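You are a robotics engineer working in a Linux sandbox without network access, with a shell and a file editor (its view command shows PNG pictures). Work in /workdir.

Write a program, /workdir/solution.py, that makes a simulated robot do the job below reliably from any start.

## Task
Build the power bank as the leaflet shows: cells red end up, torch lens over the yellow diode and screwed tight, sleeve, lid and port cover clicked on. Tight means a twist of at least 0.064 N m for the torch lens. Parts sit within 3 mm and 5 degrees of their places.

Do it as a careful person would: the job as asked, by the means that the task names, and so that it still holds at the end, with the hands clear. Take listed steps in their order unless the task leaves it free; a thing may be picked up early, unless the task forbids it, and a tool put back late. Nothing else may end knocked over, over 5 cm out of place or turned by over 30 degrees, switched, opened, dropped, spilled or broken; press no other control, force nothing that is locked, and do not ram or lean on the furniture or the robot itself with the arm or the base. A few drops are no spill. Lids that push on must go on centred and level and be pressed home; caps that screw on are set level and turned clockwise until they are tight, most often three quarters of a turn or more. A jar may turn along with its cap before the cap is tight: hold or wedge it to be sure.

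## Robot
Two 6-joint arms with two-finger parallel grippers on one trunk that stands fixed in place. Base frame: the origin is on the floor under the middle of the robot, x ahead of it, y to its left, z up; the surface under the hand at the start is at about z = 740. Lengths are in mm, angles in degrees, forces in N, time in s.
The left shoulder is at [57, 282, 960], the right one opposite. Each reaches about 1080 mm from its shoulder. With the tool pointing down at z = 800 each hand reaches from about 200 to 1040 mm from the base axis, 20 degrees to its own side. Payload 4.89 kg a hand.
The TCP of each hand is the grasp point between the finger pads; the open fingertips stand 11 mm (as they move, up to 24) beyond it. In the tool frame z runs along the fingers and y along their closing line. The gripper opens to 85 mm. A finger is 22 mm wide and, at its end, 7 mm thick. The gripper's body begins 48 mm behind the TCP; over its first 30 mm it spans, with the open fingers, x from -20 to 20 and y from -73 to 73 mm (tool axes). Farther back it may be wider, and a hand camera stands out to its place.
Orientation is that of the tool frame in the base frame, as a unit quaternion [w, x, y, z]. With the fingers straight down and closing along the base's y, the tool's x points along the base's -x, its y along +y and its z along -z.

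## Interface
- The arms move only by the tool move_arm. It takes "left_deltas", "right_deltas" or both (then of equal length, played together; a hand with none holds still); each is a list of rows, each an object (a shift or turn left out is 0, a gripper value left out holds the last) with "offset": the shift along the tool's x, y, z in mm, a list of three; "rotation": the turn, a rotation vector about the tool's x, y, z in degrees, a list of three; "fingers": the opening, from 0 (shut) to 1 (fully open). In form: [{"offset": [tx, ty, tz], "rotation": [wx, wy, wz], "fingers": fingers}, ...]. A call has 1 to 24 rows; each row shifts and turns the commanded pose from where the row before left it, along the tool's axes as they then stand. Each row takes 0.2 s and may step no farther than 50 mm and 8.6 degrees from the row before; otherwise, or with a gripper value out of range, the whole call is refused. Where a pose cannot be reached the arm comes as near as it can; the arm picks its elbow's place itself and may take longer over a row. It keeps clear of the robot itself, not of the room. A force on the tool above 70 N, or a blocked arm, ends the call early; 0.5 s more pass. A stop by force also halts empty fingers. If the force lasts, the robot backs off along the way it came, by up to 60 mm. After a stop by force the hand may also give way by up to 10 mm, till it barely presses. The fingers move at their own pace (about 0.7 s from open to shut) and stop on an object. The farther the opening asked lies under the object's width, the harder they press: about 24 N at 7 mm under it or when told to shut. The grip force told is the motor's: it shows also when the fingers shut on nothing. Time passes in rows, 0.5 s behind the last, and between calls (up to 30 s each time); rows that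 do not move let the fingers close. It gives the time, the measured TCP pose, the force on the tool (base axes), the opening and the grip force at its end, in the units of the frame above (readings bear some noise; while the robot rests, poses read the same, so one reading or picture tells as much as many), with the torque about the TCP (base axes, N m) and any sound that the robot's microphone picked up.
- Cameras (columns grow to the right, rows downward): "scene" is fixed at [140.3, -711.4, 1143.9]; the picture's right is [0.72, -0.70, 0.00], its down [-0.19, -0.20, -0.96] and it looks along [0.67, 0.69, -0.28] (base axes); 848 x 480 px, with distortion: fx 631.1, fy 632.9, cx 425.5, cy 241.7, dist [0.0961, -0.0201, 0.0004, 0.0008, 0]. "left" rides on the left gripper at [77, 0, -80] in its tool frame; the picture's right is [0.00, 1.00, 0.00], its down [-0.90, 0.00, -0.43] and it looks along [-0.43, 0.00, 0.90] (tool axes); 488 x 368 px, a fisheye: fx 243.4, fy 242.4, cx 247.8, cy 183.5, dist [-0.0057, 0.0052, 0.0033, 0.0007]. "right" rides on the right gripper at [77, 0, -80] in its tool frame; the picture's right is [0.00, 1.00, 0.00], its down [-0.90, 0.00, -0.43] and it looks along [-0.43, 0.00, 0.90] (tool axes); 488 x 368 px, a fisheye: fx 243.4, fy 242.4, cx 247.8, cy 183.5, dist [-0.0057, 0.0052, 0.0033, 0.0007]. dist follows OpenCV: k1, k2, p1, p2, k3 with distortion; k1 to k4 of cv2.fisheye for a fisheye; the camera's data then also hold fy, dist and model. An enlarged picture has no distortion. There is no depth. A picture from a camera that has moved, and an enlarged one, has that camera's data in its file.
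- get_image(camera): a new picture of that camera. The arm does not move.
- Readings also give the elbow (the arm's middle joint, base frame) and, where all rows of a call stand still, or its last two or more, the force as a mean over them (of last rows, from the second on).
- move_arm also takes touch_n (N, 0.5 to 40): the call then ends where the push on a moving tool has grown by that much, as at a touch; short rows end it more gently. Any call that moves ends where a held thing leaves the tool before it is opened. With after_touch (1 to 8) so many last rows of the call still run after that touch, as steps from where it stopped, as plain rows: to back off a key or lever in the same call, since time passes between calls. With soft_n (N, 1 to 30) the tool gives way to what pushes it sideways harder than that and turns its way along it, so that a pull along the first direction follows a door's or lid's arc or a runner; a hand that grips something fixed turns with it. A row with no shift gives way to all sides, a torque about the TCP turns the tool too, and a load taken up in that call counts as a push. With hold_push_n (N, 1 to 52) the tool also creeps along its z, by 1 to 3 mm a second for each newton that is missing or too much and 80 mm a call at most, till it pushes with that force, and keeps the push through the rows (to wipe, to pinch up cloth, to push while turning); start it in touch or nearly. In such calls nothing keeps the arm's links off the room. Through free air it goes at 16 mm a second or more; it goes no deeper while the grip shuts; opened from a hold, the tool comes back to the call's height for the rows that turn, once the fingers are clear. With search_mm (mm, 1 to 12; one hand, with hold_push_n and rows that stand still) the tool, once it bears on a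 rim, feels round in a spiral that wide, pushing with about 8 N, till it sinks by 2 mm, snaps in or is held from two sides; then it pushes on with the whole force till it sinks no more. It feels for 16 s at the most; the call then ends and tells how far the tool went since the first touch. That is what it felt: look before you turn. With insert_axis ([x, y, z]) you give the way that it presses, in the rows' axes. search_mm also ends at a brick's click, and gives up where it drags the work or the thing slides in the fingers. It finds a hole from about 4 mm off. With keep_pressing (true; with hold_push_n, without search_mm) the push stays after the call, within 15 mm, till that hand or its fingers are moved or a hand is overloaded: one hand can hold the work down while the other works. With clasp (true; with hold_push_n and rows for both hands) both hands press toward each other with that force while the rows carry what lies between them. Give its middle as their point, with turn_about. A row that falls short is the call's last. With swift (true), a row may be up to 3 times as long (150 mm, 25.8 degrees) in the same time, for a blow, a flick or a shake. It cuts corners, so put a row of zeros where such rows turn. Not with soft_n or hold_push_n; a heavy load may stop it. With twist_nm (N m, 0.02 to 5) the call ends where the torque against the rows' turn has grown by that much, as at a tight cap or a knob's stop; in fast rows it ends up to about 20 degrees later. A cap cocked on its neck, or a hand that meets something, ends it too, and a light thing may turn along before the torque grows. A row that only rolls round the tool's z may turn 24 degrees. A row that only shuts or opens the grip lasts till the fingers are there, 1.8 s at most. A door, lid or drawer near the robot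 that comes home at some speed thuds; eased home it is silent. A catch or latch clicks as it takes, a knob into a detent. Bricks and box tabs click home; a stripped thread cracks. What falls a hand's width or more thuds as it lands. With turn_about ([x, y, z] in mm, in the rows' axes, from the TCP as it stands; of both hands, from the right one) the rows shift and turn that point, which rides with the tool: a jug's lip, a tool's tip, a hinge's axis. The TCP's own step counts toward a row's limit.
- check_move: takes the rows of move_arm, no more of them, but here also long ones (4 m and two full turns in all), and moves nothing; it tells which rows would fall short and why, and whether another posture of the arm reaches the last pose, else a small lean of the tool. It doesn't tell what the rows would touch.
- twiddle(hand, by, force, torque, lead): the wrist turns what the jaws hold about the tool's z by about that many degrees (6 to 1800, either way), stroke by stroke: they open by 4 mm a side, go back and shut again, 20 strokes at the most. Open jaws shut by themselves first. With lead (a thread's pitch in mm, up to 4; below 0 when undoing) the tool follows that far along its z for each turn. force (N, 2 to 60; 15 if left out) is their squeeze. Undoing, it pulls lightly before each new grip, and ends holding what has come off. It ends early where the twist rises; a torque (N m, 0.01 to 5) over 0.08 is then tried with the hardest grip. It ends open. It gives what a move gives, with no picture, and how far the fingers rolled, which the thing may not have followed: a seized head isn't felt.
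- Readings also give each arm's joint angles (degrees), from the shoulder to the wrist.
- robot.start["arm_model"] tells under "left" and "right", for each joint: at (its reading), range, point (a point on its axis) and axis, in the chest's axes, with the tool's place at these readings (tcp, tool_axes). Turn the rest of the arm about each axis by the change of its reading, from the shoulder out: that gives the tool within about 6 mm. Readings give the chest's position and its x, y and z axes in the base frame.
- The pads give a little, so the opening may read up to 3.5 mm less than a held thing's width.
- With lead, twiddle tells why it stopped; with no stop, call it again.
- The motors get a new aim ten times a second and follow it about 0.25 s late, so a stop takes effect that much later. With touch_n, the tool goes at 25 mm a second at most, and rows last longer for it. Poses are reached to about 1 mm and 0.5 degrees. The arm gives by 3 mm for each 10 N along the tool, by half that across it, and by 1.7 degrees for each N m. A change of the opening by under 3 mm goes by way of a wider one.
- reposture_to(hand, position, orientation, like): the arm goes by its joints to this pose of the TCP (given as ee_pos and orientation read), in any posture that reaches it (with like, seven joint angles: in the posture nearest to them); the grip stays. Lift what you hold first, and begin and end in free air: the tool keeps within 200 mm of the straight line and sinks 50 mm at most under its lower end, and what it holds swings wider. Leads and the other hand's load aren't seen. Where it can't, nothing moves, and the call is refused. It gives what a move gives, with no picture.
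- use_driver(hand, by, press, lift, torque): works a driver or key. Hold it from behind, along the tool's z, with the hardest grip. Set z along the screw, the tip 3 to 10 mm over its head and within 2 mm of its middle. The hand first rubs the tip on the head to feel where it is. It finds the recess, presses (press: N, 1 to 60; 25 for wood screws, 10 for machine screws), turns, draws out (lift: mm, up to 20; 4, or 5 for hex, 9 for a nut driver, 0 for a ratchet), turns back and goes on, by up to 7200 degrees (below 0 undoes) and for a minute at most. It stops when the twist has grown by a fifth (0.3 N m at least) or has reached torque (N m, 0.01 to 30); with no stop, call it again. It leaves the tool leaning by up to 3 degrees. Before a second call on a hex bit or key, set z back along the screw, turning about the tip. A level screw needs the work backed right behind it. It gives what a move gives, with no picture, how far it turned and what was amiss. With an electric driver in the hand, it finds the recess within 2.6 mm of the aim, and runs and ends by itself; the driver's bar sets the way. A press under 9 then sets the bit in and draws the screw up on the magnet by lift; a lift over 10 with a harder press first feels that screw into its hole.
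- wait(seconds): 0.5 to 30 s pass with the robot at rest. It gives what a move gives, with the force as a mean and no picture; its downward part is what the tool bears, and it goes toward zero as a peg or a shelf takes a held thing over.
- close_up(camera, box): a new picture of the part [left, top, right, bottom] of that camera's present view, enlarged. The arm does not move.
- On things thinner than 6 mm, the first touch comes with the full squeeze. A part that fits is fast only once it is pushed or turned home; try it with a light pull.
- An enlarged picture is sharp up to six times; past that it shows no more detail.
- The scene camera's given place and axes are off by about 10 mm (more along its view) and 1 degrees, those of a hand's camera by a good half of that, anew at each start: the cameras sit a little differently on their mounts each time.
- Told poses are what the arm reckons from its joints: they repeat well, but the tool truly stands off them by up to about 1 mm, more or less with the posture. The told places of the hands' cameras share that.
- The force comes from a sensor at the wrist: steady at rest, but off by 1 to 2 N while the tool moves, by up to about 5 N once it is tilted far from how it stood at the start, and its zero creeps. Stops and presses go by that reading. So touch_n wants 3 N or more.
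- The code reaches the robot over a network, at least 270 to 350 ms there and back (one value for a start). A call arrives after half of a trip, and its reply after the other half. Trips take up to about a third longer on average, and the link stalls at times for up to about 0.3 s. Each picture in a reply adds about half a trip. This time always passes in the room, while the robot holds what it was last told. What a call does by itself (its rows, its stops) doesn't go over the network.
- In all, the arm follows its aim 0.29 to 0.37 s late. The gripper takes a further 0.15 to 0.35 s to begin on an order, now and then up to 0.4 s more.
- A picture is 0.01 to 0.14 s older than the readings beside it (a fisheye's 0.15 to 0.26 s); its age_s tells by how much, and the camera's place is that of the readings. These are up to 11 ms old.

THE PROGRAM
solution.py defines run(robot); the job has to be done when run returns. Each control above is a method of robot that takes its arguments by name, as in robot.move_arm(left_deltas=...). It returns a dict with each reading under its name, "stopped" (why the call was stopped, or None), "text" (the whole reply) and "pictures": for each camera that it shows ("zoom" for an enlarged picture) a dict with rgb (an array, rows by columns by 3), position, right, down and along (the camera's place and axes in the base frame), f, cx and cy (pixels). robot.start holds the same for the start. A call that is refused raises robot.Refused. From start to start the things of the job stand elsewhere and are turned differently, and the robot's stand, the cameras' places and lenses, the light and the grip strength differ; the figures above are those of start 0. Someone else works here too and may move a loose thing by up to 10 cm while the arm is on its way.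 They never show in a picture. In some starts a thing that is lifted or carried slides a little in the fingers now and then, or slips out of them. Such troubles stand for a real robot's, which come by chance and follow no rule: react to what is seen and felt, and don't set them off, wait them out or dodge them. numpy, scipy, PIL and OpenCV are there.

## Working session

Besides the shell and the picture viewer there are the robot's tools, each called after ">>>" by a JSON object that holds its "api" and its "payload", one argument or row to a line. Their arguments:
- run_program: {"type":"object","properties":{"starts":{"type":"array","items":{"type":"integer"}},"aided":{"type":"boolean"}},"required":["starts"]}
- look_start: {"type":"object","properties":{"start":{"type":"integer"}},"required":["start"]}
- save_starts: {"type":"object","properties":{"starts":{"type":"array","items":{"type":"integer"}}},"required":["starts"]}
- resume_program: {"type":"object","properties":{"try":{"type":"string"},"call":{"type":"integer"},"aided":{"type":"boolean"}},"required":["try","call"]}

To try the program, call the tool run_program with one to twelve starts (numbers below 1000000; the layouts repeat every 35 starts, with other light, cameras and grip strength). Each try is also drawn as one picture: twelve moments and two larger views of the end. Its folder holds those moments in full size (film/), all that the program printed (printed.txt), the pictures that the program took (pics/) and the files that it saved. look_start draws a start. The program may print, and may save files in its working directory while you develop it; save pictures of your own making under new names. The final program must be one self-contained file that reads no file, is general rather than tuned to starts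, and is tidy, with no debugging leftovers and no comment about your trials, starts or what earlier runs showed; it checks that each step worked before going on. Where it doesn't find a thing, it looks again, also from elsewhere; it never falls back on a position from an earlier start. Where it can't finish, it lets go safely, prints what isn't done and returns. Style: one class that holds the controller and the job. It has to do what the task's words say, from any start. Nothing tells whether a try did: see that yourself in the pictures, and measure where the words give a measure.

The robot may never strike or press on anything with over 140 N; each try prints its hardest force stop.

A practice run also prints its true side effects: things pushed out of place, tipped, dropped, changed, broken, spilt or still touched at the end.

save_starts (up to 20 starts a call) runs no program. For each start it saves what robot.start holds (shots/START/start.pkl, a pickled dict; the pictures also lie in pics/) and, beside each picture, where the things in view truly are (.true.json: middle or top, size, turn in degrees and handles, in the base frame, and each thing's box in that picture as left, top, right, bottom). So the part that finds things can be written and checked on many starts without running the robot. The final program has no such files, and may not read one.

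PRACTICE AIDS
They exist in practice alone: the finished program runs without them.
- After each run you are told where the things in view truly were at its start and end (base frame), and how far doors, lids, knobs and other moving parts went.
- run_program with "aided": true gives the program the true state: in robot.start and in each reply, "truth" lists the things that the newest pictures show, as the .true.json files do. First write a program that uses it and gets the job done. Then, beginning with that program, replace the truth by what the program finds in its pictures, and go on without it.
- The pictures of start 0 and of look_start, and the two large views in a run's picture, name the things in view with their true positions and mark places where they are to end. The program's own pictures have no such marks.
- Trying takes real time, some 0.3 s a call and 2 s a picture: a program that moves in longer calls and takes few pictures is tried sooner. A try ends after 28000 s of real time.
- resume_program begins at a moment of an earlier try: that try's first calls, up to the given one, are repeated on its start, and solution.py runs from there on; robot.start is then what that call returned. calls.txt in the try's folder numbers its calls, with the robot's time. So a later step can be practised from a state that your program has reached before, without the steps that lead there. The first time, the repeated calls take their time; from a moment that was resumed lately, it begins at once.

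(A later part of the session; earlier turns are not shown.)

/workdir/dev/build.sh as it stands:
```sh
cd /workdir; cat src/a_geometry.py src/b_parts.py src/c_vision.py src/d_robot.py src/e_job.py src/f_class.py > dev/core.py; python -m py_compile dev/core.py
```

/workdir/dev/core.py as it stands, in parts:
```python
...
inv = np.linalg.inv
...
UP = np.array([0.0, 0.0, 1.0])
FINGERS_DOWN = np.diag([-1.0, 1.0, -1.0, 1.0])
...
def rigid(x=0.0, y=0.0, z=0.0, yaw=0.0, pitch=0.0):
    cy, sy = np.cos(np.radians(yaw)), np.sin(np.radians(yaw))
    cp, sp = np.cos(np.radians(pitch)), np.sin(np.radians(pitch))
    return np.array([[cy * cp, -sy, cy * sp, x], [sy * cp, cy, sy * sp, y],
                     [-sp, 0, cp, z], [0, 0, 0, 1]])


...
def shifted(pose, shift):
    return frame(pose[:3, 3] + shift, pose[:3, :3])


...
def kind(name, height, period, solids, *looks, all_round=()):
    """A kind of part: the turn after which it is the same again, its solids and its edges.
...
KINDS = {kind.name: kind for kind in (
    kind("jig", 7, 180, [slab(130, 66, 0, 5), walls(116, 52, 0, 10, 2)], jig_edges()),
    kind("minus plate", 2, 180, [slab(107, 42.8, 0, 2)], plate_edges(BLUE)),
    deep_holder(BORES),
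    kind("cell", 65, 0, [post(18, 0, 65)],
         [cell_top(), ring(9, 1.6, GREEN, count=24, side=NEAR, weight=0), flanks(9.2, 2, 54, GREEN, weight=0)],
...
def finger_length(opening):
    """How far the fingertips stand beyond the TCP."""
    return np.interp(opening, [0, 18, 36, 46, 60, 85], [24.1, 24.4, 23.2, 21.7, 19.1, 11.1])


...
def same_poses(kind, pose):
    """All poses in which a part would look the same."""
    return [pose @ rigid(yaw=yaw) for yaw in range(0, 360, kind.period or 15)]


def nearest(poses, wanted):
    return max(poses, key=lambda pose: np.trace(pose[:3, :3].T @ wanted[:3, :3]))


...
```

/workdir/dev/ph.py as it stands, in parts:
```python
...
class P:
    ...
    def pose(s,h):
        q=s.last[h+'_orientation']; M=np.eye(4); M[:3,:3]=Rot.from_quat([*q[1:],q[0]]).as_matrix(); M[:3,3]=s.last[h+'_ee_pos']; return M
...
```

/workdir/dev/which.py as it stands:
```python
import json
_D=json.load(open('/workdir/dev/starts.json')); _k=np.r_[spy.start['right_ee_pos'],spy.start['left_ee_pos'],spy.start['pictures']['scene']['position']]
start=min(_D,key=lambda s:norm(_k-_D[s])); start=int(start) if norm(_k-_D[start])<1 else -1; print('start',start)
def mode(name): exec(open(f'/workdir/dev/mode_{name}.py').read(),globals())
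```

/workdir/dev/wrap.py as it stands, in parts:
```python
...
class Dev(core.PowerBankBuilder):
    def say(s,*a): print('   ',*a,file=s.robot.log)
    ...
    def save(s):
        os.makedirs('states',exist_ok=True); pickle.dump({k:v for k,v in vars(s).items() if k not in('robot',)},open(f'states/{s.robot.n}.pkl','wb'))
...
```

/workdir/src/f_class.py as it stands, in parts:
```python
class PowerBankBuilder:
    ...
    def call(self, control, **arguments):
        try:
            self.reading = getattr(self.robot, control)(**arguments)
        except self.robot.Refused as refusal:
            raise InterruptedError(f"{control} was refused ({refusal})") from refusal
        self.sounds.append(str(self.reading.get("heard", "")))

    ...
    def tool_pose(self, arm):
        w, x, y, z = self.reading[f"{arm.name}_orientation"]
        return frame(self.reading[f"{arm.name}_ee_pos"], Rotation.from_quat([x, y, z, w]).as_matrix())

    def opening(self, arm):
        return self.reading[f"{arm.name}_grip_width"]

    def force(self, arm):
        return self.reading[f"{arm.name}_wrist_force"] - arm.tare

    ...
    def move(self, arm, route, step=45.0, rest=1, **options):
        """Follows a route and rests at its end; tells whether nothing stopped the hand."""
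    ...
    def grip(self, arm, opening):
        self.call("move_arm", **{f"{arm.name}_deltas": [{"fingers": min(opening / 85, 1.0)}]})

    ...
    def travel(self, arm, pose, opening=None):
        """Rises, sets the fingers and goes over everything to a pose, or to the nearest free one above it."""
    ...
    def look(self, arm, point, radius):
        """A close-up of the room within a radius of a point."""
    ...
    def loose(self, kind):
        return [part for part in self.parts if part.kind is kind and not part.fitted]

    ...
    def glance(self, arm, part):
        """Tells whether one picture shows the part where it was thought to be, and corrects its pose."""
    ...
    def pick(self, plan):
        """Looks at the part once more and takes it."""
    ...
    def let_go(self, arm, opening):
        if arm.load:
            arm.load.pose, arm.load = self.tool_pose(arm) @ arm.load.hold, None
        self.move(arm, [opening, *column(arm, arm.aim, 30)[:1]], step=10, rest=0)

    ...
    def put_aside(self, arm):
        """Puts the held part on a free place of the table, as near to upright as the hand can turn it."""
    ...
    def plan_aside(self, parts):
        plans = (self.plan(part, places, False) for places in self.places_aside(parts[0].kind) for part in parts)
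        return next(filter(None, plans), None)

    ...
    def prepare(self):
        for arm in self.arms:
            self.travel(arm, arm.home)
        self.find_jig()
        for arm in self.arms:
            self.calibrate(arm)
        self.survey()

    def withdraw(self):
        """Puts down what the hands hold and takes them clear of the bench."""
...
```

```bash
cd /workdir; tail -80 runs/033_start13/log.txt; ls runs/033_start13 runs/033_start13/states | head -60
```

```text
    candidates ['[ 853. -208.  749.] tilt 1 sc 1.00', '[ 852. -187.  750.] tilt 1 sc 0.74']
584 t1658/1844 r inspect>visit>travel n17 at [855.9, -246.7, 884.6] F [0.3, 0.5, -0.1] Tz 0.03 w 85.0  
585 pic#209 right inspect>visit>look
586 t1661/1848 r inspect>visit>travel n11 at [844.8, -202.8, 874.5] F [-0.1, 0.2, 0.1] Tz 0.03 w 85.0  
587 pic#210 right inspect>visit>look
588 t1665/1851 r inspect>visit>travel n12 at [843.5, -211.1, 874.1] F [0.6, 0.7, 0.1] Tz 0.01 w 85.0  
589 pic#211 right inspect>visit>look
590 t1669/1855 r inspect>visit>travel n12 at [849.1, -217.6, 873.8] F [0.4, 0.8, 0.1] Tz 0.02 w 85.0  
591 pic#212 right inspect>visit>look
592 t1673/1858 r inspect>visit>travel n11 at [837.4, -173.7, 884.3] F [0.8, 0.0, -0.1] Tz 0.02 w 85.0  
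593 pic#213 right inspect>visit>look
    INSPECT plus plate pics 209 from [ 852.85 -208.29  748.77] -> True [ 853.21 -208.09  747.78] yaw 90.4 tilt 0.1 sc 1.00 vis 1.00 top [ 853.21 -208.09  748.  ] yaw 90.4 tilt 0.0 | mid [ 853.2 -208.1  749. ] true [855.0, -208.0, 749.0] -90.0 0 4s
    SEARCH END missing 0
    attempt at call 593
    plan fit plus plate [ 853.21 -208.09  748.  ] yaw 90.4 tilt 0.0 0.5s right cost 52.7 grasp [28.    0.   22.58] tilt 0 open 58.8 rolls 83 72
    measure shallow holder [864.55 -46.2  809.7 ] yaw -89.6 tilt 0.3 d [0.02 0.   0.2 ] [-0.07  0.28  0.01] sc 1.00 | mid [864.6 -46.2 815.4] true [865.0, -46.0, 819.0] -90.0 0
594 t1681/1868 r fit>pick>travel n9 at [852.9, -179.8, 849.1] F [0.4, 0.6, 0.2] Tz 0.04 w 59.3  
595 pic#214 right pick>glance>look
    glance True moved [ 0.55 -0.49  0.  ] [0.   0.   0.02] sc 1.0 | mid [ 853.8 -208.6  749. ] true [855.0, -208.0, 749.0] -90.0 0
596 t1687/1873 r fit>pick>lower n21 at [853.8, -180.5, 769.2] F [0.2, 0.6, 0.4] Tz 0.05 w 59.3  
    lowered True off [0.27 0.08 0.62] [-0.08  0.08  0.38] slack 97
597 t1689/1877 r fit>pick>grip n1 at [853.9, -180.5, 773.3] F [-1.9, 0.0, 8.2] Tz 0.0 w 0.0  
598 t1693/1881 r fit>pick>let_go n4 at [854.1, -180.6, 799.5] F [1.0, 0.3, -0.1] Tz 0.02 w 59.3  
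    TROUBLE the plus plate was not caught
    SEARCH plus plate 3 [ -11. -164.    0.]
599 t1698/1885 r overlook>visit>travel n17 at [799.3, -223.8, 973.5] F [0.7, 1.0, 0.4] Tz 0.02 w 85.0  
600 pic#215 right overlook>visit>look
    candidates ['[ 853. -208.  749.] tilt 1 sc 1.00', '[ 852. -187.  750.] tilt 1 sc 0.74']
601 t1705/1892 r inspect>visit>travel n17 at [855.7, -246.4, 885.1] F [0.4, 0.3, 0.3] Tz 0.02 w 85.0  
602 pic#216 right inspect>visit>look
603 t1709/1895 r inspect>visit>travel n11 at [845.0, -203.3, 875.2] F [0.0, 0.4, 0.1] Tz 0.01 w 85.0  
604 pic#217 right inspect>visit>look
605 t1712/1899 r inspect>visit>travel n12 at [844.6, -211.1, 873.9] F [0.5, 0.7, 0.0] Tz 0.02 w 85.0  
606 pic#218 right inspect>visit>look
607 t1716/1902 r inspect>visit>travel n12 at [848.6, -217.2, 874.2] F [0.4, 1.0, 0.5] Tz 0.02 w 85.0  
608 pic#219 right inspect>visit>look
609 t1720/1905 r inspect>visit>travel n11 at [836.9, -173.8, 884.3] F [0.8, 0.2, 0.2] Tz 0.02 w 85.0  
610 pic#220 right inspect>visit>look
    INSPECT plus plate pics 216 from [ 853.24 -208.17  748.95] -> True [ 853.73 -208.3   747.75] yaw 90.2 tilt 0.2 sc 0.96 vis 1.00 top [ 853.73 -208.29  748.  ] yaw 90.2 tilt 0.0 | mid [ 853.7 -208.3  749. ] true [855.0, -208.0, 749.0] -90.0 0 7s
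    SEARCH END missing 0
    attempt at call 610
    plan fit plus plate [ 853.73 -208.29  748.  ] yaw 90.2 tilt 0.0 0.8s right cost 54.4 grasp [-14.     0.    22.58] tilt 0 open 58.8 rolls 86 75
    measure shallow holder [864.54 -46.19 809.68] yaw -89.6 tilt 0.3 d [-0.01 -0.    0.18] [-0.05  0.27  0.01] sc 1.00 | mid [864.5 -46.2 815.4] true [865.0, -46.0, 819.0] -90.0 0
611 t1731/1919 r fit>pick>travel n9 at [854.0, -222.6, 849.6] F [0.5, 0.4, 0.3] Tz 0.04 w 59.3  
612 pic#221 right pick>glance>look
    glance True moved [0.28 0.03 0.  ] [0.   0.   0.07] sc 1.0 | mid [ 854.  -208.3  749. ] true [855.0, -208.0, 749.0] -90.0 0
613 t1737/1923 r fit>pick>lower n21 at [854.0, -222.6, 769.5] F [0.8, 0.4, 0.5] Tz 0.04 w 59.3  
    lowered True off [-0.07 -0.33  0.92] [-0.    0.16  0.07] slack 108
614 t1740/1926 r fit>pick>grip n1 at [853.6, -221.8, 773.3] F [-3.8, 1.5, 8.4] Tz 0.03 w 0.0  
615 t1742/1930 r fit>pick>let_go n4 at [854.4, -222.6, 799.2] F [0.3, 0.6, -0.6] Tz 0.01 w 59.3  
    TROUBLE the plus plate was not caught
    SEARCH plus plate 3 [ -11. -164.    0.]
616 t1748/1933 r overlook>visit>travel n18 at [799.7, -223.2, 972.9] F [0.6, 0.9, 0.1] Tz 0.01 w 85.0  
617 pic#222 right overlook>visit>look
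    candidates ['[ 853. -208.  749.] tilt 1 sc 1.00', '[ 852. -187.  751.] tilt 2 sc 0.74']
618 t1755/1940 r inspect>visit>travel n17 at [856.3, -246.7, 885.0] F [-0.2, 0.2, 0.2] Tz 0.03 w 85.0  
619 pic#223 right inspect>visit>look
620 t1759/1944 r inspect>visit>travel n11 at [845.1, -202.7, 873.9] F [0.5, 0.5, 0.0] Tz 0.0 w 85.0  
621 pic#224 right inspect>visit>look
622 t1763/1947 r inspect>visit>travel n12 at [844.3, -211.6, 874.2] F [-0.2, 0.8, 0.3] Tz 0.01 w 85.0  
623 pic#225 right inspect>visit>look
624 t1766/1950 r inspect>visit>travel n11 at [849.9, -217.3, 874.2] F [1.1, 0.5, 0.0] Tz 0.03 w 85.0  
625 pic#226 right inspect>visit>look
626 t1770/1953 r inspect>visit>travel n11 at [837.3, -173.3, 884.2] F [0.6, 0.2, 0.0] Tz 0.02 w 85.0  
627 pic#227 right inspect>visit>look
    INSPECT plus plate pics 223 from [ 853.42 -208.46  748.85] -> True [ 853.89 -208.16  747.74] yaw 90.2 tilt 0.0 sc 1.00 vis 1.00 top [ 853.89 -208.16  748.  ] yaw 90.2 tilt 0.0 | mid [ 853.9 -208.2  749. ] true [855.0, -208.0, 749.0] -90.0 0 7s
    SEARCH END missing 0
    attempt at call 627
    plan fit plus plate [ 853.89 -208.16  748.  ] yaw 90.2 tilt 0.0 1.0s right cost 54.5 grasp [14.    0.   22.58] tilt 0 open 58.8 rolls 84 73
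    measure shallow holder [864.54 -46.17 809.65] yaw -89.6 tilt 0.3 d [-0.02  0.    0.15] [-0.05  0.27 -0.01] sc 1.00 | mid [864.6 -46.2 815.4] true [865.0, -46.0, 819.0] -90.0 0
628 t1782/1968 r fit>pick>travel n9 at [853.9, -194.5, 849.7] F [0.5, 0.3, 0.2] Tz 0.05 w 59.3  
629 pic#228 right pick>glance>look
    glance True moved [ 0.12 -0.22  0.  ] [0.   0.   0.01] sc 1.0 | mid [ 854.  -208.4  749. ] true [855.0, -208.0, 749.0] -90.0 0
630 t1788/1973 r fit>pick>lower n21 at [853.9, -194.2, 769.7] F [0.4, 0.1, 0.0] Tz 0.04 w 59.3  
    lowered True off [-0.05  0.18  1.12] [ 0.08  0.24 -0.08] slack 101
631 t1790/1976 r fit>pick>grip n1 at [854.0, -193.7, 773.3] F [-1.3, -0.2, 7.3] Tz 0.02 w 0.0  
632 t1793/1981 r fit>pick>let_go n4 at [853.8, -193.8, 799.9] F [0.4, 0.4, -0.5] Tz 0.01 w 59.7  
    TROUBLE the plus plate was not caught
633 t1797/1983 r withdraw>travel n17 at [459.7, -399.4, 1019.4] F [1.0, 0.3, -0.1] Tz 0.04 w 59.7  
634 t1799/1984 l withdraw>travel n5 at [460.2, 400.5, 1020.3] F [1.6, 0.6, 0.1] Tz 0.02 w 31.6  
runs/033_start13:
calls.txt
film
film.png
fits.stream
inspects.stream
log.txt
pics
printed.txt
searches.stream
shots.stream
solution.py
states

runs/033_start13/states:
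101.pkl
112.pkl
133.pkl
145.pkl
164.pkl
197.pkl
209.pkl
228.pkl
240.pkl
251.pkl
262.pkl
276.pkl
287.pkl
304.pkl
315.pkl
333.pkl
341.pkl
356.pkl
376.pkl
394.pkl
405.pkl
423.pkl
440.pkl
457.pkl
474.pkl
491.pkl
508.pkl
51.pkl
525.pkl
542.pkl
559.pkl
576.pkl
593.pkl
610.pkl
627.pkl
72.pkl
83.pkl
```

```bash
cd /workdir; grep -n -A32 "STEP 13" runs/033_start13/log.txt | cut -c1-220; cat dev/resume.txt; tail -5 runs/033_start13/calls.txt; sed -n 400,410p runs/033_start13/calls.txt | cut -c1-200
```

```text
657:    ===== STEP 13 plus plate at call 405 real 1399
658-    attempt at call 405
659-    plan fit plus plate [ 839.86 -340.33  756.87] yaw 90.1 tilt 0.0 0.1s right cost 20.7 grasp [ 0.    0.   19.68] tilt 0 open 58.8 rolls 94 74
660-    measure shallow holder [864.55 -46.19 809.68] yaw -89.6 tilt 0.3 d [-0.32 -0.17  0.18] [-0.05  0.27  0.19] sc 1.00 | mid [864.6 -46.2 815.4] true [865.0, -46.0, 819.0] -90.0 0
661-406 t1174/1401 r fit>pick>travel n13 at [840.1, -340.1, 849.4] F [1.1, 0.2, 0.3] Tz 0.01 w 58.9  
662-407 pic#137 right pick>glance>look
663-    detect plus plate ['[ 840.79 -340.42  756.48] yaw 90.1 tilt 0.0 sc 1.00'] | mid [ 840.8 -340.4  757.5] true [842.0, -340.0, 757.0] -90.0 0
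664-408 t1179/1405 r fit>pick>lower n16 at [841.4, -340.7, 775.5] F [0.9, 0.4, 0.3] Tz 0.01 w 58.9  
665-    lowered True off [ 0.61 -0.29 -0.66] [-0.24  0.08  0.1 ] slack 141
666-409 t1181/1408 r fit>pick>grip n1 at [841.4, -340.7, 775.6] F [0.5, 0.4, 0.2] Tz 0.0 w 42.9  
667-    DROPPED plus plate row 7
668-411 t1187/1413 r fit>travel n15 at [855.7, -156.3, 861.6] F [0.5, 0.3, 0.0] Tz 0.0 w 0.0 test drop 
669-    TROUBLE the plus plate left the fingers
670-    SEARCH plus plate 3 [ -17. -204.    0.]
671-412 t1192/1415 r overlook>visit>travel n15 at [793.3, -260.3, 972.9] F [0.6, 0.6, 0.0] Tz -0.02 w 84.6  
672-413 pic#138 right overlook>visit>look
673-    candidates ['[ 852. -208.  748.] tilt 1 sc 1.00', '[ 852. -187.  749.] tilt 1 sc 0.74']
674-414 t1199/1421 r inspect>visit>travel n17 at [855.0, -246.8, 883.4] F [0.8, 0.4, -0.1] Tz 0.0 w 84.6  
675-415 pic#139 right inspect>visit>look
676-416 t1202/1424 r inspect>visit>travel n11 at [844.3, -203.6, 872.9] F [0.4, 0.7, 0.4] Tz -0.02 w 84.6  
677-417 pic#140 right inspect>visit>look
678-418 t1206/1428 r inspect>visit>travel n12 at [842.3, -211.6, 872.9] F [0.5, 0.6, 0.6] Tz -0.02 w 84.6  
679-419 pic#141 right inspect>visit>look
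680-420 t1210/1432 r inspect>visit>travel n12 at [848.9, -217.2, 873.6] F [0.6, 0.3, 0.5] Tz -0.01 w 84.6  
681-421 pic#142 right inspect>visit>look
682-422 t1214/1437 r inspect>visit>travel n11 at [836.8, -173.6, 883.5] F [0.8, 0.1, 0.4] Tz 0.03 w 84.6  
683-423 pic#143 right inspect>visit>look
684-    INSPECT plus plate pics 139 from [ 852.29 -208.4   748.31] -> True [ 852.84 -208.45  747.65] yaw 90.3 tilt 0.1 sc 0.95 vis 1.00 top [ 852.84 -208.45  748.  ] yaw 90.3 tilt 0.0 | mid [ 852.8 -208.4  749. ] true [8
685-    SEARCH END missing 0
686-    attempt at call 423
687-    plan fit plus plate [ 852.84 -208.45  748.  ] yaw 90.3 tilt 0.0 0.3s right cost 34.1 grasp [ 0.    0.   22.58] tilt 0 open 58.8 rolls 85 74
688-    measure shallow holder [864.54 -46.2  809.7 ] yaw -89.6 tilt 0.3 d [ 0.02 -0.    0.2 ] [-0.06  0.27  0.01] sc 1.00 | mid [864.5 -46.2 815.4] true [865.0, -46.0, 819.0] -90.0 0
689-424 t1222/1446 r fit>pick>travel n9 at [853.3, -208.3, 849.3] F [0.8, 0.4, -0.3] Tz 0.02 w 58.9  
/workdir/runs/029_start22/states/301.pkl
630 1787.6 s move_arm
631 1789.8 s move_arm
632 1792.8 s move_arm
633 1797.2 s move_arm
634 1799.1 s move_arm
400 1159.2 s close_up
401 1161.4 s move_arm
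402 1164.3 s move_arm
403 1166.5 s move_arm
404 1169.1 s move_arm
405 1169.5 s close_up
406 1174.0 s move_arm
407 1174.4 s close_up
408 1178.9 s move_arm
409 1181.3 s move_arm
410 1184.9 s move_arm
```

```bash
cd /workdir; cat > dev/mode_flat.py <<'EOF'
b.prepare()
def down(arm,pose):
    b.move(arm,[shifted(pose,8*UP)],step=15,rest=3); arm.tare=arm.tare+b.force(arm)
    b.move(arm,[shifted(pose,-8*UP)],step=1,rest=0,touch_n=3)
    b.move(arm,[arm.aim],rest=4)
    b.say('TOUCH z',b.tool_pose(arm)[2,3],'F',b.force(arm),'aim',arm.aim[2,3],'w',b.opening(arm))
for name in NAMES_:
    part=b.loose(KINDS[name])[0]
    plan=b.plan_aside([part]); b.pick(plan); arm=plan.arm; b.put_aside(arm); W=plan.grasp.width
    b.save()
    def tool_at(w,tilt=0,x=0,y=0,z=0):
        P=nearest(same_poses(part.kind,part.pose),arm.aim@inv(FINGERS_DOWN)) if part.kind.period==180 else part.pose
        return P@rigid(x,y,z+11*np.sin(np.radians(abs(tilt))))@FINGERS_DOWN@rigid(pitch=tilt)@rigid(z=-finger_length(w))
    def again(w,tilt=0):
        b.travel(arm,tool_at(w,tilt),w); b.glance(arm,part)
    if name==NAMES_[0]:
        for w in (59,49,):
            again(w); b.say('#### table with',w,'expected',tool_at(w)[2,3]); down(arm,tool_at(w))
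        again(20); b.say('#### plate top with 20 expected',tool_at(20,z=2)[2,3]); down(arm,tool_at(20,z=2))
        b.say('#### table with 20'); b.move(arm,[shifted(arm.aim,15*UP),tool_at(20,y=45,z=15)]); down(arm,tool_at(20,y=45))
    for label,spare,tilt,press,hold,target in (('A',6,0,0,0,0),('B',6,0,5,0,0),('C',10,0,0,8,0),('D',10,24,0,0,0),('E',10,24,5,0,0),('F',10,0,0,20,0),('G',16,0,0,0,0),('H',10,40,0,0,0),('I',6,0,12,0,0)):
        b.say('#### VARIANT',label,spare,tilt,press,hold); again(W+spare,tilt); down(arm,tool_at(W+spare,tilt))
        if press: b.move(arm,[shifted(arm.aim,-press*UP)],step=2,rest=3)
        if hold: b.call('move_arm',**{arm.name+'_deltas':[{'offset':[0,0,0]}]*3+[{'fingers':0}]+[{'offset':[0,0,0]}]*2},hold_push_n=hold); arm.aim=b.tool_pose(arm)
        else: b.grip(arm,0)
        w=b.opening(arm); z=b.tool_pose(arm)[2,3]; F=b.force(arm)
        if abs(w-W)<3:
            keep=b.tool_pose(arm); b.move(arm,[shifted(keep,40*UP)],step=10,rest=3); w2=b.opening(arm)
            b.move(arm,[shifted(keep,(0,40,40)),shifted(keep,(0,0,40))],step=40,rest=3); w3=b.opening(arm)
            b.look(arm,part.pose[:3,3]+40*UP,70)
            b.move(arm,[shifted(keep,1*UP)],step=5,rest=2)
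        else: w2=w3=None
        print(name,label,'closed w',w,'z',z,'F',F,'lifted w',w2,w3); b.say('RESULT',label,w,z,F,w2,w3)
        b.let_go(arm,W+16)
b.withdraw()
EOF
cat > dev/mode.py <<'EOF'
exec(open('/workdir/dev/which.py').read())
NAMES_=['plus plate','circuit board']; mode('flat')
EOF
sh dev/build.sh; cat solution.py
```

```text
import sys; sys.path.insert(0,'/workdir/dev')
import wrap
def run(robot):
    wrap.main(robot)
```

>>> {"api": "run_program", "payload": {
  "starts": [13],
  "aided": true
}}

```text
start 13: the program ran to its end; ended at 167 s after 57 calls; force stops 0; side effects: none; picture: runs/034_start13/film.png
truly, at the start (base frame, mm): minus plate middle [760.0, -200.0, 757.0], turned -90.0 degrees; deep cell holder middle [660.0, -331.0, 760.0], turned 167.0 degrees; battery cell middle [745.0, 255.0, 780.0], turned -90.0 degrees; battery cell middle [745.0, 213.0, 780.0], turned -43.0 degrees; battery cell middle [745.0, 171.0, 780.0], turned 4.0 degrees; battery cell middle [745.0, 129.0, 780.0], turned 51.0 degrees; battery cell middle [745.0, 87.0, 780.0], turned 98.0 degrees; battery cell middle [805.0, 255.0, 780.0], turned 145.0 degrees; battery cell middle [805.0, 213.0, 780.0], turned -168.0 degrees; battery cell middle [805.0, 171.0, 780.0], turned -121.0 degrees; battery cell middle [805.0, 129.0, 780.0], turned -74.0 degrees; battery cell middle [805.0, 87.0, 780.0], turned -27.0 degrees; shallow cell holder middle [710.0, -85.0, 758.0], turned 164.0 degrees; plus plate middle [842.0, -340.0, 757.0], turned -90.0 degrees; circuit board middle [925.0, -200.0, 760.0], turned -90.0 degrees; case sleeve middle [915.0, 240.0, 785.0], turned -90.0 degrees
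truly, at the end (base frame, mm): minus plate middle [760.0, -200.0, 757.0], turned -90.0 degrees; deep cell holder middle [660.0, -331.0, 760.0], turned 167.0 degrees; battery cell middle [745.0, 255.0, 780.0], turned -90.0 degrees; battery cell middle [745.0, 213.0, 780.0], turned -43.0 degrees; battery cell middle [745.0, 171.0, 780.0], turned 4.0 degrees; battery cell middle [745.0, 129.0, 780.0], turned 51.0 degrees; battery cell middle [745.0, 87.0, 780.0], turned 98.0 degrees; battery cell middle [805.0, 255.0, 780.0], turned 145.0 degrees; battery cell middle [805.0, 213.0, 780.0], turned -168.0 degrees; battery cell middle [805.0, 171.0, 780.0], turned -121.0 degrees; battery cell middle [805.0, 129.0, 780.0], turned -74.0 degrees; battery cell middle [805.0, 87.0, 780.0], turned -27.0 degrees; shallow cell holder middle [710.0, -85.0, 758.0], turned 164.0 degrees; plus plate middle [851.0, -340.0, 757.0], turned -90.0 degrees; circuit board middle [925.0, -200.0, 760.0], turned -90.0 degrees; case sleeve middle [915.0, 240.0, 785.0], turned -90.0 degrees
start 13
Traceback (most recent call last):
  File "/workdir/dev/wrap.py", line 107, in main
    mode=open('/workdir/dev/mode.py').read(); env=dict(globals(),b=b,spy=spy); exec(mode,env)
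                                                                               ~~~~^^^^^^^^^^
  File "<string>", line 2, in <module>
  File "<string>", line 4, in mode
  File "<string>", line 9, in <module>
  File "/workdir/dev/core.py", line 1188, in pick
    self.lose(part, "was not caught")
    ~~~~~~~~~^^^^^^^^^^^^^^^^^^^^^^^^
  File "/workdir/dev/core.py", line 1195, in lose
    raise InterruptedError(f"the {part.kind.name} {reason}")
InterruptedError: the plus plate was not caught
calls 57 pics 24 real s 136 cpu 36
```

```bash
cd /workdir; grep -A14 "plan aside" runs/034_start13/log.txt | cut -c1-220; python dev/tv.py 34/13 2 500 23
```

```text
    plan aside0 plus plate [ 839.71 -340.21  756.76] yaw 90.1 tilt 0.0 0.5s right cost 24.1 grasp [ 0.    0.   22.58] tilt 0 open 58.8 rolls 94 19
52 t152/125 l pick>travel>travel n15 at [459.8, 399.9, 1020.0] F [-0.5, 0.0, 0.6] Tz 0.0 w 85.0  
53 t156/128 r pick>travel n17 at [840.1, -339.9, 849.8] F [0.2, 0.5, 0.3] Tz -0.01 w 59.3  
54 pic#23 right pick>glance>look
    detect plus plate ['[ 840.98 -340.5   756.49] yaw 90.1 tilt 0.0 sc 1.00'] | mid [ 841.  -340.5  757.5] true [842.0, -340.0, 757.0] -90.0 0
55 t161/132 r pick>lower n16 at [841.2, -340.7, 778.1] F [-0.3, 0.4, 0.7] Tz 0.01 w 59.3  
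    lowered True off [ 0.22 -0.2   1.03] [-0.   -0.   -0.09] slack 141
56 t163/134 r pick>grip n1 at [841.3, -340.7, 781.2] F [-1.9, 0.2, 6.9] Tz -0.01 w 0.0  
57 t166/136 r pick>let_go n4 at [841.1, -340.7, 807.9] F [0.2, 0.1, 0.2] Tz -0.01 w 58.9  
Traceback (most recent call last):
  File "/workdir/dev/wrap.py", line 107, in main
    mode=open('/workdir/dev/mode.py').read(); env=dict(globals(),b=b,spy=spy); exec(mode,env)
                                                                               ~~~~^^^^^^^^^^
  File "<string>", line 2, in <module>
  File "<string>", line 4, in mode
```

View /workdir/tmp/a.png

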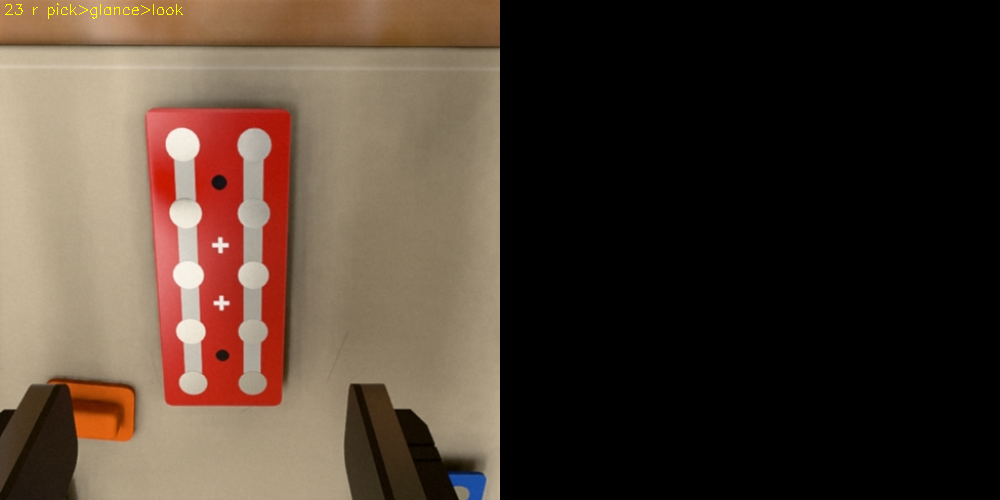

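```bash
cd /workdir; sed -i 's/plan=b.plan_aside(\[part\]); b.pick(plan)/plan=b.plan(part,same_poses(part.kind,b.stack@rigid(z=73)),True); b.pick(plan)/' dev/mode_flat.py; grep -n "plan=" dev/mode_flat.py; echo /workdir/runs/034_start13/states/none > /dev/null
```

```text
9:    plan=b.plan(part,same_poses(part.kind,b.stack@rigid(z=73)),True); b.pick(plan); arm=plan.arm; b.put_aside(arm); W=plan.grasp.width
```

>>> {"api": "run_program", "payload": {
  "starts": [13],
  "aided": true
}}

```text
start 13: the program ran to its end; ended at 640 s after 243 calls; force stops 0; side effects: none; picture: runs/035_start13/film.png
truly, at the start (base frame, mm): minus plate middle [760.0, -200.0, 757.0], turned -90.0 degrees; deep cell holder middle [660.0, -331.0, 760.0], turned 167.0 degrees; battery cell middle [745.0, 255.0, 780.0], turned -90.0 degrees; battery cell middle [745.0, 213.0, 780.0], turned -43.0 degrees; battery cell middle [745.0, 171.0, 780.0], turned 4.0 degrees; battery cell middle [745.0, 129.0, 780.0], turned 51.0 degrees; battery cell middle [745.0, 87.0, 780.0], turned 98.0 degrees; battery cell middle [805.0, 255.0, 780.0], turned 145.0 degrees; battery cell middle [805.0, 213.0, 780.0], turned -168.0 degrees; battery cell middle [805.0, 171.0, 780.0], turned -121.0 degrees; battery cell middle [805.0, 129.0, 780.0], turned -74.0 degrees; battery cell middle [805.0, 87.0, 780.0], turned -27.0 degrees; shallow cell holder middle [710.0, -85.0, 758.0], turned 164.0 degrees; plus plate middle [842.0, -340.0, 757.0], turned -90.0 degrees; circuit board middle [925.0, -200.0, 760.0], turned -90.0 degrees; case sleeve middle [915.0, 240.0, 785.0], turned -90.0 degrees
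truly, at the end (base frame, mm): minus plate middle [760.0, -200.0, 757.0], turned -90.0 degrees; deep cell holder middle [660.0, -331.0, 760.0], turned 167.0 degrees; battery cell middle [745.0, 255.0, 780.0], turned -90.0 degrees; battery cell middle [745.0, 213.0, 780.0], turned -43.0 degrees; battery cell middle [745.0, 171.0, 780.0], turned 4.0 degrees; battery cell middle [745.0, 129.0, 780.0], turned 51.0 degrees; battery cell middle [745.0, 87.0, 780.0], turned 98.0 degrees; battery cell middle [805.0, 255.0, 780.0], turned 145.0 degrees; battery cell middle [805.0, 213.0, 780.0], turned -168.0 degrees; battery cell middle [805.0, 171.0, 780.0], turned -121.0 degrees; battery cell middle [805.0, 129.0, 780.0], turned -74.0 degrees; battery cell middle [805.0, 87.0, 780.0], turned -27.0 degrees; shallow cell holder middle [710.0, -85.0, 758.0], turned 164.0 degrees; plus plate middle [633.0, -177.0, 741.0], turned -149.0 degrees; circuit board middle [564.0, -38.0, 744.0], turned -149.0 degrees; case sleeve middle [915.0, 240.0, 785.0], turned -90.0 degrees
start 13
plus plate A closed w 0.0 z 765.5 F [-2.4  0.4 11.3] lifted w None None
plus plate B closed w 5.1 z 765.3 F [-0.3 -0.6 21.1] lifted w None None
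plus plate C closed w 0.0 z 765.4 F [1.  2.  7.3] lifted w None None
plus plate D closed w 42.9 z 764.6 F [0.4 1.3 4.6] lifted w 42.9 42.9
plus plate E closed w 42.9 z 764.7 F [-0.7 -0.9 17.3] lifted w 42.9 42.9
plus plate F closed w 0.0 z 765.2 F [-0.9 -1.1 19.6] lifted w None None
plus plate G closed w 0.0 z 765.1 F [-0.1 -1.3 14.2] lifted w None None
plus plate H closed w 42.9 z 764.4 F [-0.2 -1.   2.9] lifted w 42.9 42.9
plus plate I closed w 0.0 z 765.1 F [-2.9  0.3 35.9] lifted w None None
circuit board A closed w 19.9 z 765.5 F [-1.7 -1.7  7.9] lifted w None None
circuit board B closed w 19.9 z 765.1 F [ 0.2 -0.3 16.2] lifted w None None
circuit board C closed w 19.9 z 765.1 F [0.2 1.5 6.7] lifted w None None
circuit board D closed w 35.1 z 765.0 F [0.7 0.1 2.9] lifted w 35.1 35.1
circuit board E closed w 35.5 z 765.0 F [-2.4 -0.9 13.7] lifted w 35.5 35.5
circuit board F closed w 19.9 z 765.0 F [ 0.4 -0.2 19.3] lifted w None None
circuit board G closed w 11.3 z 765.2 F [-1.7 -2.4 12.5] lifted w None None
circuit board H closed w 10.9 z 766.7 F [-0.8 -1.6  7.9] lifted w None None
circuit board I closed w 19.9 z 765.0 F [-3.5 -2.8 33.1] lifted w None None
calls 243 pics 51 real s 431 cpu 48
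```

```bash
cd /workdir; grep -E "####|TOUCH z|RESULT|detect" runs/035_start13/log.txt | cut -c1-200; grep -E "pic#" runs/035_start13/log.txt | tail -28 | tr '\n' ';'
```

```text
    detect plus plate ['[ 840.89 -340.35  756.58] yaw 90.2 tilt 0.0 sc 1.00'] | mid [ 840.9 -340.4  757.6] true [842.0, -340.0, 757.0] -90.0 0
    detect plus plate ['[ 630.31 -175.44  740.39] yaw 30.5 tilt 0.0 sc 0.99'] | mid [ 630.3 -175.4  741.4] true [631.0, -175.0, 741.0] -150.0 0
    #### table with 59 expected 759.6738701585679
    TOUCH z 759.1 F [-0.1  0.   0.3] aim 758.9999999999993 w 58.9
    detect plus plate ['[ 630.12 -175.52  740.53] yaw 30.5 tilt 0.0 sc 0.99'] | mid [ 630.1 -175.5  741.5] true [631.0, -175.0, 741.0] -150.0 0
    #### table with 49 expected 761.6744890684873
    TOUCH z 760.6 F [0.1 0.1 0.3] aim 760.5999999999982 w 48.8
    detect plus plate ['[ 630.27 -175.54  740.42] yaw 30.4 tilt 0.0 sc 0.98'] | mid [ 630.3 -175.5  741.4] true [631.0, -175.0, 741.0] -150.0 0
    #### plate top with 20 expected 766.6891265332117
    TOUCH z 765.8 F [ 0.3 -0.4  0.1] aim 765.7 w 19.9
    #### table with 20
    TOUCH z 763.7 F [ 0.4  0.1 -0.1] aim 763.7 w 19.9
    #### VARIANT A 6 0 0 0
    detect plus plate ['[ 629.98 -175.45  740.46] yaw 30.5 tilt 0.0 sc 0.97'] | mid [ 630.  -175.4  741.5] true [631.0, -175.0, 741.0] -150.0 0
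    TOUCH z 760.8 F [-0.1  0.1  0.3] aim 760.7999999999996 w 48.8
    RESULT A 0.0 765.5 [-2.4  0.4 11.3] None None
    #### VARIANT B 6 0 5 0
    detect plus plate ['[ 632.19 -178.62  740.42] yaw 30.8 tilt 0.0 sc 0.98'] | mid [ 632.2 -178.6  741.4] true [633.0, -178.0, 741.0] -149.0 0
    TOUCH z 760.8 F [-0.3  0.2 -0.4] aim 760.7999999999995 w 48.4
    RESULT B 5.1 765.3 [-0.3 -0.6 21.1] None None
    #### VARIANT C 10 0 0 8
    detect plus plate ['[ 633.42 -180.03  740.43] yaw 30.8 tilt 0.0 sc 0.99'] | mid [ 633.4 -180.   741.4] true [635.0, -179.0, 741.0] -149.0 0
    TOUCH z 760.2 F [0.  0.2 0.2] aim 760.1999999999994 w 52.6
    RESULT C 0.0 765.4 [1.  2.  7.3] None None
    #### VARIANT D 10 24 0 0
    detect plus plate ['[ 634.56 -181.61  741.17] yaw 30.9 tilt 0.0 sc 1.00'] | mid [ 634.6 -181.6  742.2] true [636.0, -181.0, 741.0] -149.0 0
    TOUCH z 763.1 F [-0.1  0.2 -0.3] aim 763.0999999999984 w 52.3
    RESULT D 42.9 764.6 [0.4 1.3 4.6] 42.9 42.9
    #### VARIANT E 10 24 5 0
    detect plus plate ['[ 634.01 -181.56  741.06] yaw 30.8 tilt 0.0 sc 1.00'] | mid [ 634.  -181.6  742.1] true [635.0, -181.0, 741.0] -149.0 0
    TOUCH z 763.0 F [-0.4  0.1  1.6] aim 762.9999999999984 w 53.0
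    RESULT E 42.9 764.7 [-0.7 -0.9 17.3] 42.9 42.9
    #### VARIANT F 10 0 0 20
    detect plus plate ['[ 633.82 -181.47  740.38] yaw 30.9 tilt 0.0 sc 0.99'] | mid [ 633.8 -181.5  741.4] true [635.0, -181.0, 741.0] -149.0 0
    TOUCH z 759.8 F [ 0.2  0.4 -0.2] aim 759.799999999998 w 53.0
    RESULT F 0.0 765.2 [-0.9 -1.1 19.6] None None
    #### VARIANT G 16 0 0 0
    detect plus plate ['[ 632.27 -178.17  740.49] yaw 31.0 tilt 0.0 sc 0.98'] | mid [ 632.3 -178.2  741.5] true [633.0, -177.0, 741.0] -149.0 0
    TOUCH z 758.7 F [ 0.  -0.2  0.2] aim 758.5999999999984 w 58.9
    RESULT G 0.0 765.1 [-0.1 -1.3 14.2] None None
    #### VARIANT H 10 40 0 0
    detect plus plate ['[ 629.71 -175.47  740.93] yaw 31.0 tilt 0.0 sc 1.00'] | mid [ 629.7 -175.5  741.9] true [631.0, -175.0, 741.0] -149.0 0
    TOUCH z 763.0 F [ 0.  -0.4  0.1] aim 762.9999999999993 w 52.3
    RESULT H 42.9 764.4 [-0.2 -1.   2.9] 42.9 42.9
    #### VARIANT I 6 0 12 0
    detect plus plate ['[ 628.82 -174.86  740.4 ] yaw 30.9 tilt 0.0 sc 0.98'] | mid [ 628.8 -174.9  741.4] true [630.0, -174.0, 741.0] -149.0 0
    TOUCH z 760.8 F [ 0.3  0.1 -0.2] aim 760.7999999999995 w 49.1
    RESULT I 0.0 765.1 [-2.9  0.3 35.9] None None
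    detect circuit board ['[ 924.12 -200.37  755.44] yaw -89.8 tilt 0.0 sc 0.94'] | mid [ 924.1 -200.4  756.2] true [925.0, -200.0, 760.0] -90.0 0
    #### VARIANT A 6 0 0 0
    detect circuit board ['[563.84 -45.72 739.79] yaw -149.6 tilt 0.0 sc 0.98'] | mid [563.8 -45.7 740.6] true [565.0, -45.0, 744.0] -150.0 0
    TOUCH z 761.9 F [-0.1 -0.5  1. ] aim 761.8999999999984 w 42.1
    RESULT A 19.9 765.5 [-1.7 -1.7  7.9] None None
    #### VARIANT B 6 0 5 0
    detect circuit board ['[563.64 -45.53 739.9 ] yaw -149.7 tilt 0.0 sc 0.95'] | mid [563.6 -45.5 740.7] true [565.0, -45.0, 744.0] -150.0 0
    TOUCH z 761.9 F [-0.2  0.   0. ] aim 761.8999999999986 w 42.1
    RESULT B 19.9 765.1 [ 0.2 -0.3 16.2] None None
    #### VARIANT C 10 0 0 8
    detect circuit board ['[563.68 -45.69 739.75] yaw -149.8 tilt 0.0 sc 0.95'] | mid [563.7 -45.7 740.5] true [565.0, -45.0, 744.0] -150.0 0
    TOUCH z 761.4 F [0.3 0.  0.2] aim 761.399999999998 w 46.0
    RESULT C 19.9 765.1 [0.2 1.5 6.7] None None
    #### VARIANT D 10 24 0 0
    detect circuit board ['[563.83 -45.51 739.67] yaw -150.1 tilt 0.0 sc 0.98'] | mid [563.8 -45.5 740.5] true [565.0, -45.0, 744.0] -150.0 0
    TOUCH z 763.8 F [-0.1  0.   0.1] aim 763.7999999999982 w 46.0
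    RESULT D 35.1 765.0 [0.7 0.1 2.9] 35.1 35.1
    #### VARIANT E 10 24 5 0
    detect circuit board ['[563.6  -45.81 739.6 ] yaw -148.9 tilt 0.0 sc 0.98'] | mid [563.6 -45.8 740.4] true [564.0, -45.0, 744.0] -149.0 0
    TOUCH z 763.4 F [-0.1 -0.1  0.1] aim 763.399999999999 w 45.6
    RESULT E 35.5 765.0 [-2.4 -0.9 13.7] 35.5 35.5
    #### VARIANT F 10 0 0 20
    detect circuit board ['[564.45 -46.48 739.76] yaw -148.3 tilt 0.0 sc 0.98'] | mid [564.4 -46.5 740.6] true [566.0, -46.0, 744.0] -148.0 0
    TOUCH z 761.4 F [ 0.5 -0.5  0.5] aim 761.399999999998 w 46.0
    RESULT F 19.9 765.0 [ 0.4 -0.2 19.3] None None
    #### VARIANT G 16 0 0 0
    detect circuit board ['[565.56 -47.   739.82] yaw -147.9 tilt 0.0 sc 0.97'] | mid [565.6 -47.  740.6] true [567.0, -46.0, 744.0] -148.0 0
    TOUCH z 760.6 F [ 0.2 -0.3  0.4] aim 760.4999999999998 w 51.9
    RESULT G 11.3 765.2 [-1.7 -2.4 12.5] None None
    #### VARIANT H 10 40 0 0
    detect circuit board ['[564.34 -43.02 739.26] yaw -149.8 tilt 0.0 sc 0.88'] | mid [564.3 -43.  740.1] true [565.0, -43.0, 744.0] -150.0 0
    TOUCH z 763.1 F [-0.3  0.  -0.3] aim 763.0999999999997 w 46.4
    RESULT H 10.9 766.7 [-0.8 -1.6  7.9] None None
    #### VARIANT I 6 0 12 0
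    detect circuit board ['[562.74 -39.42 739.85] yaw -149.1 tilt 0.0 sc 0.95'] | mid [562.7 -39.4 740.6] true [564.0, -39.0, 744.0] -149.0 0
    TOUCH z 762.2 F [-0.1 -0.5  0.6] aim 762.0999999999981 w 41.7
    RESULT I 19.9 765.0 [-3.5 -2.8 33.1] None None
54 pic#23 right pick>glance>look;62 pic#24 right glance>look;67 pic#25 right glance>look;72 pic#26 right glance>look;81 pic#27 right glance>look;88 pic#28 right glance>look;96 pic#29 right glance>look;103 pic#30 right glance>look;110 pic#31 right look;114 pic#32 right glance>look;122 pic#33 right look;126 pic#34 right glance>look;133 pic#35 right glance>look;140 pic#36 right glance>look;147 pic#37 right look;151 pic#38 right glance>look;159 pic#39 right pick>glance>look;168 pic#40 right glance>look;175 pic#41 right glance>look;183 pic#42 right glance>look;190 pic#43 right glance>look;197 pic#44 right look;201 pic#45 right glance>look;209 pic#46 right look;213 pic#47 right glance>look;220 pic#48 right glance>look;227 pic#49 right glance>look;234 pic#50 right glance>look;
```

```bash
cd /workdir; python dev/tv.py 35/13 3 450 31 33 37 44 46 43
```

```text
(no output)
```

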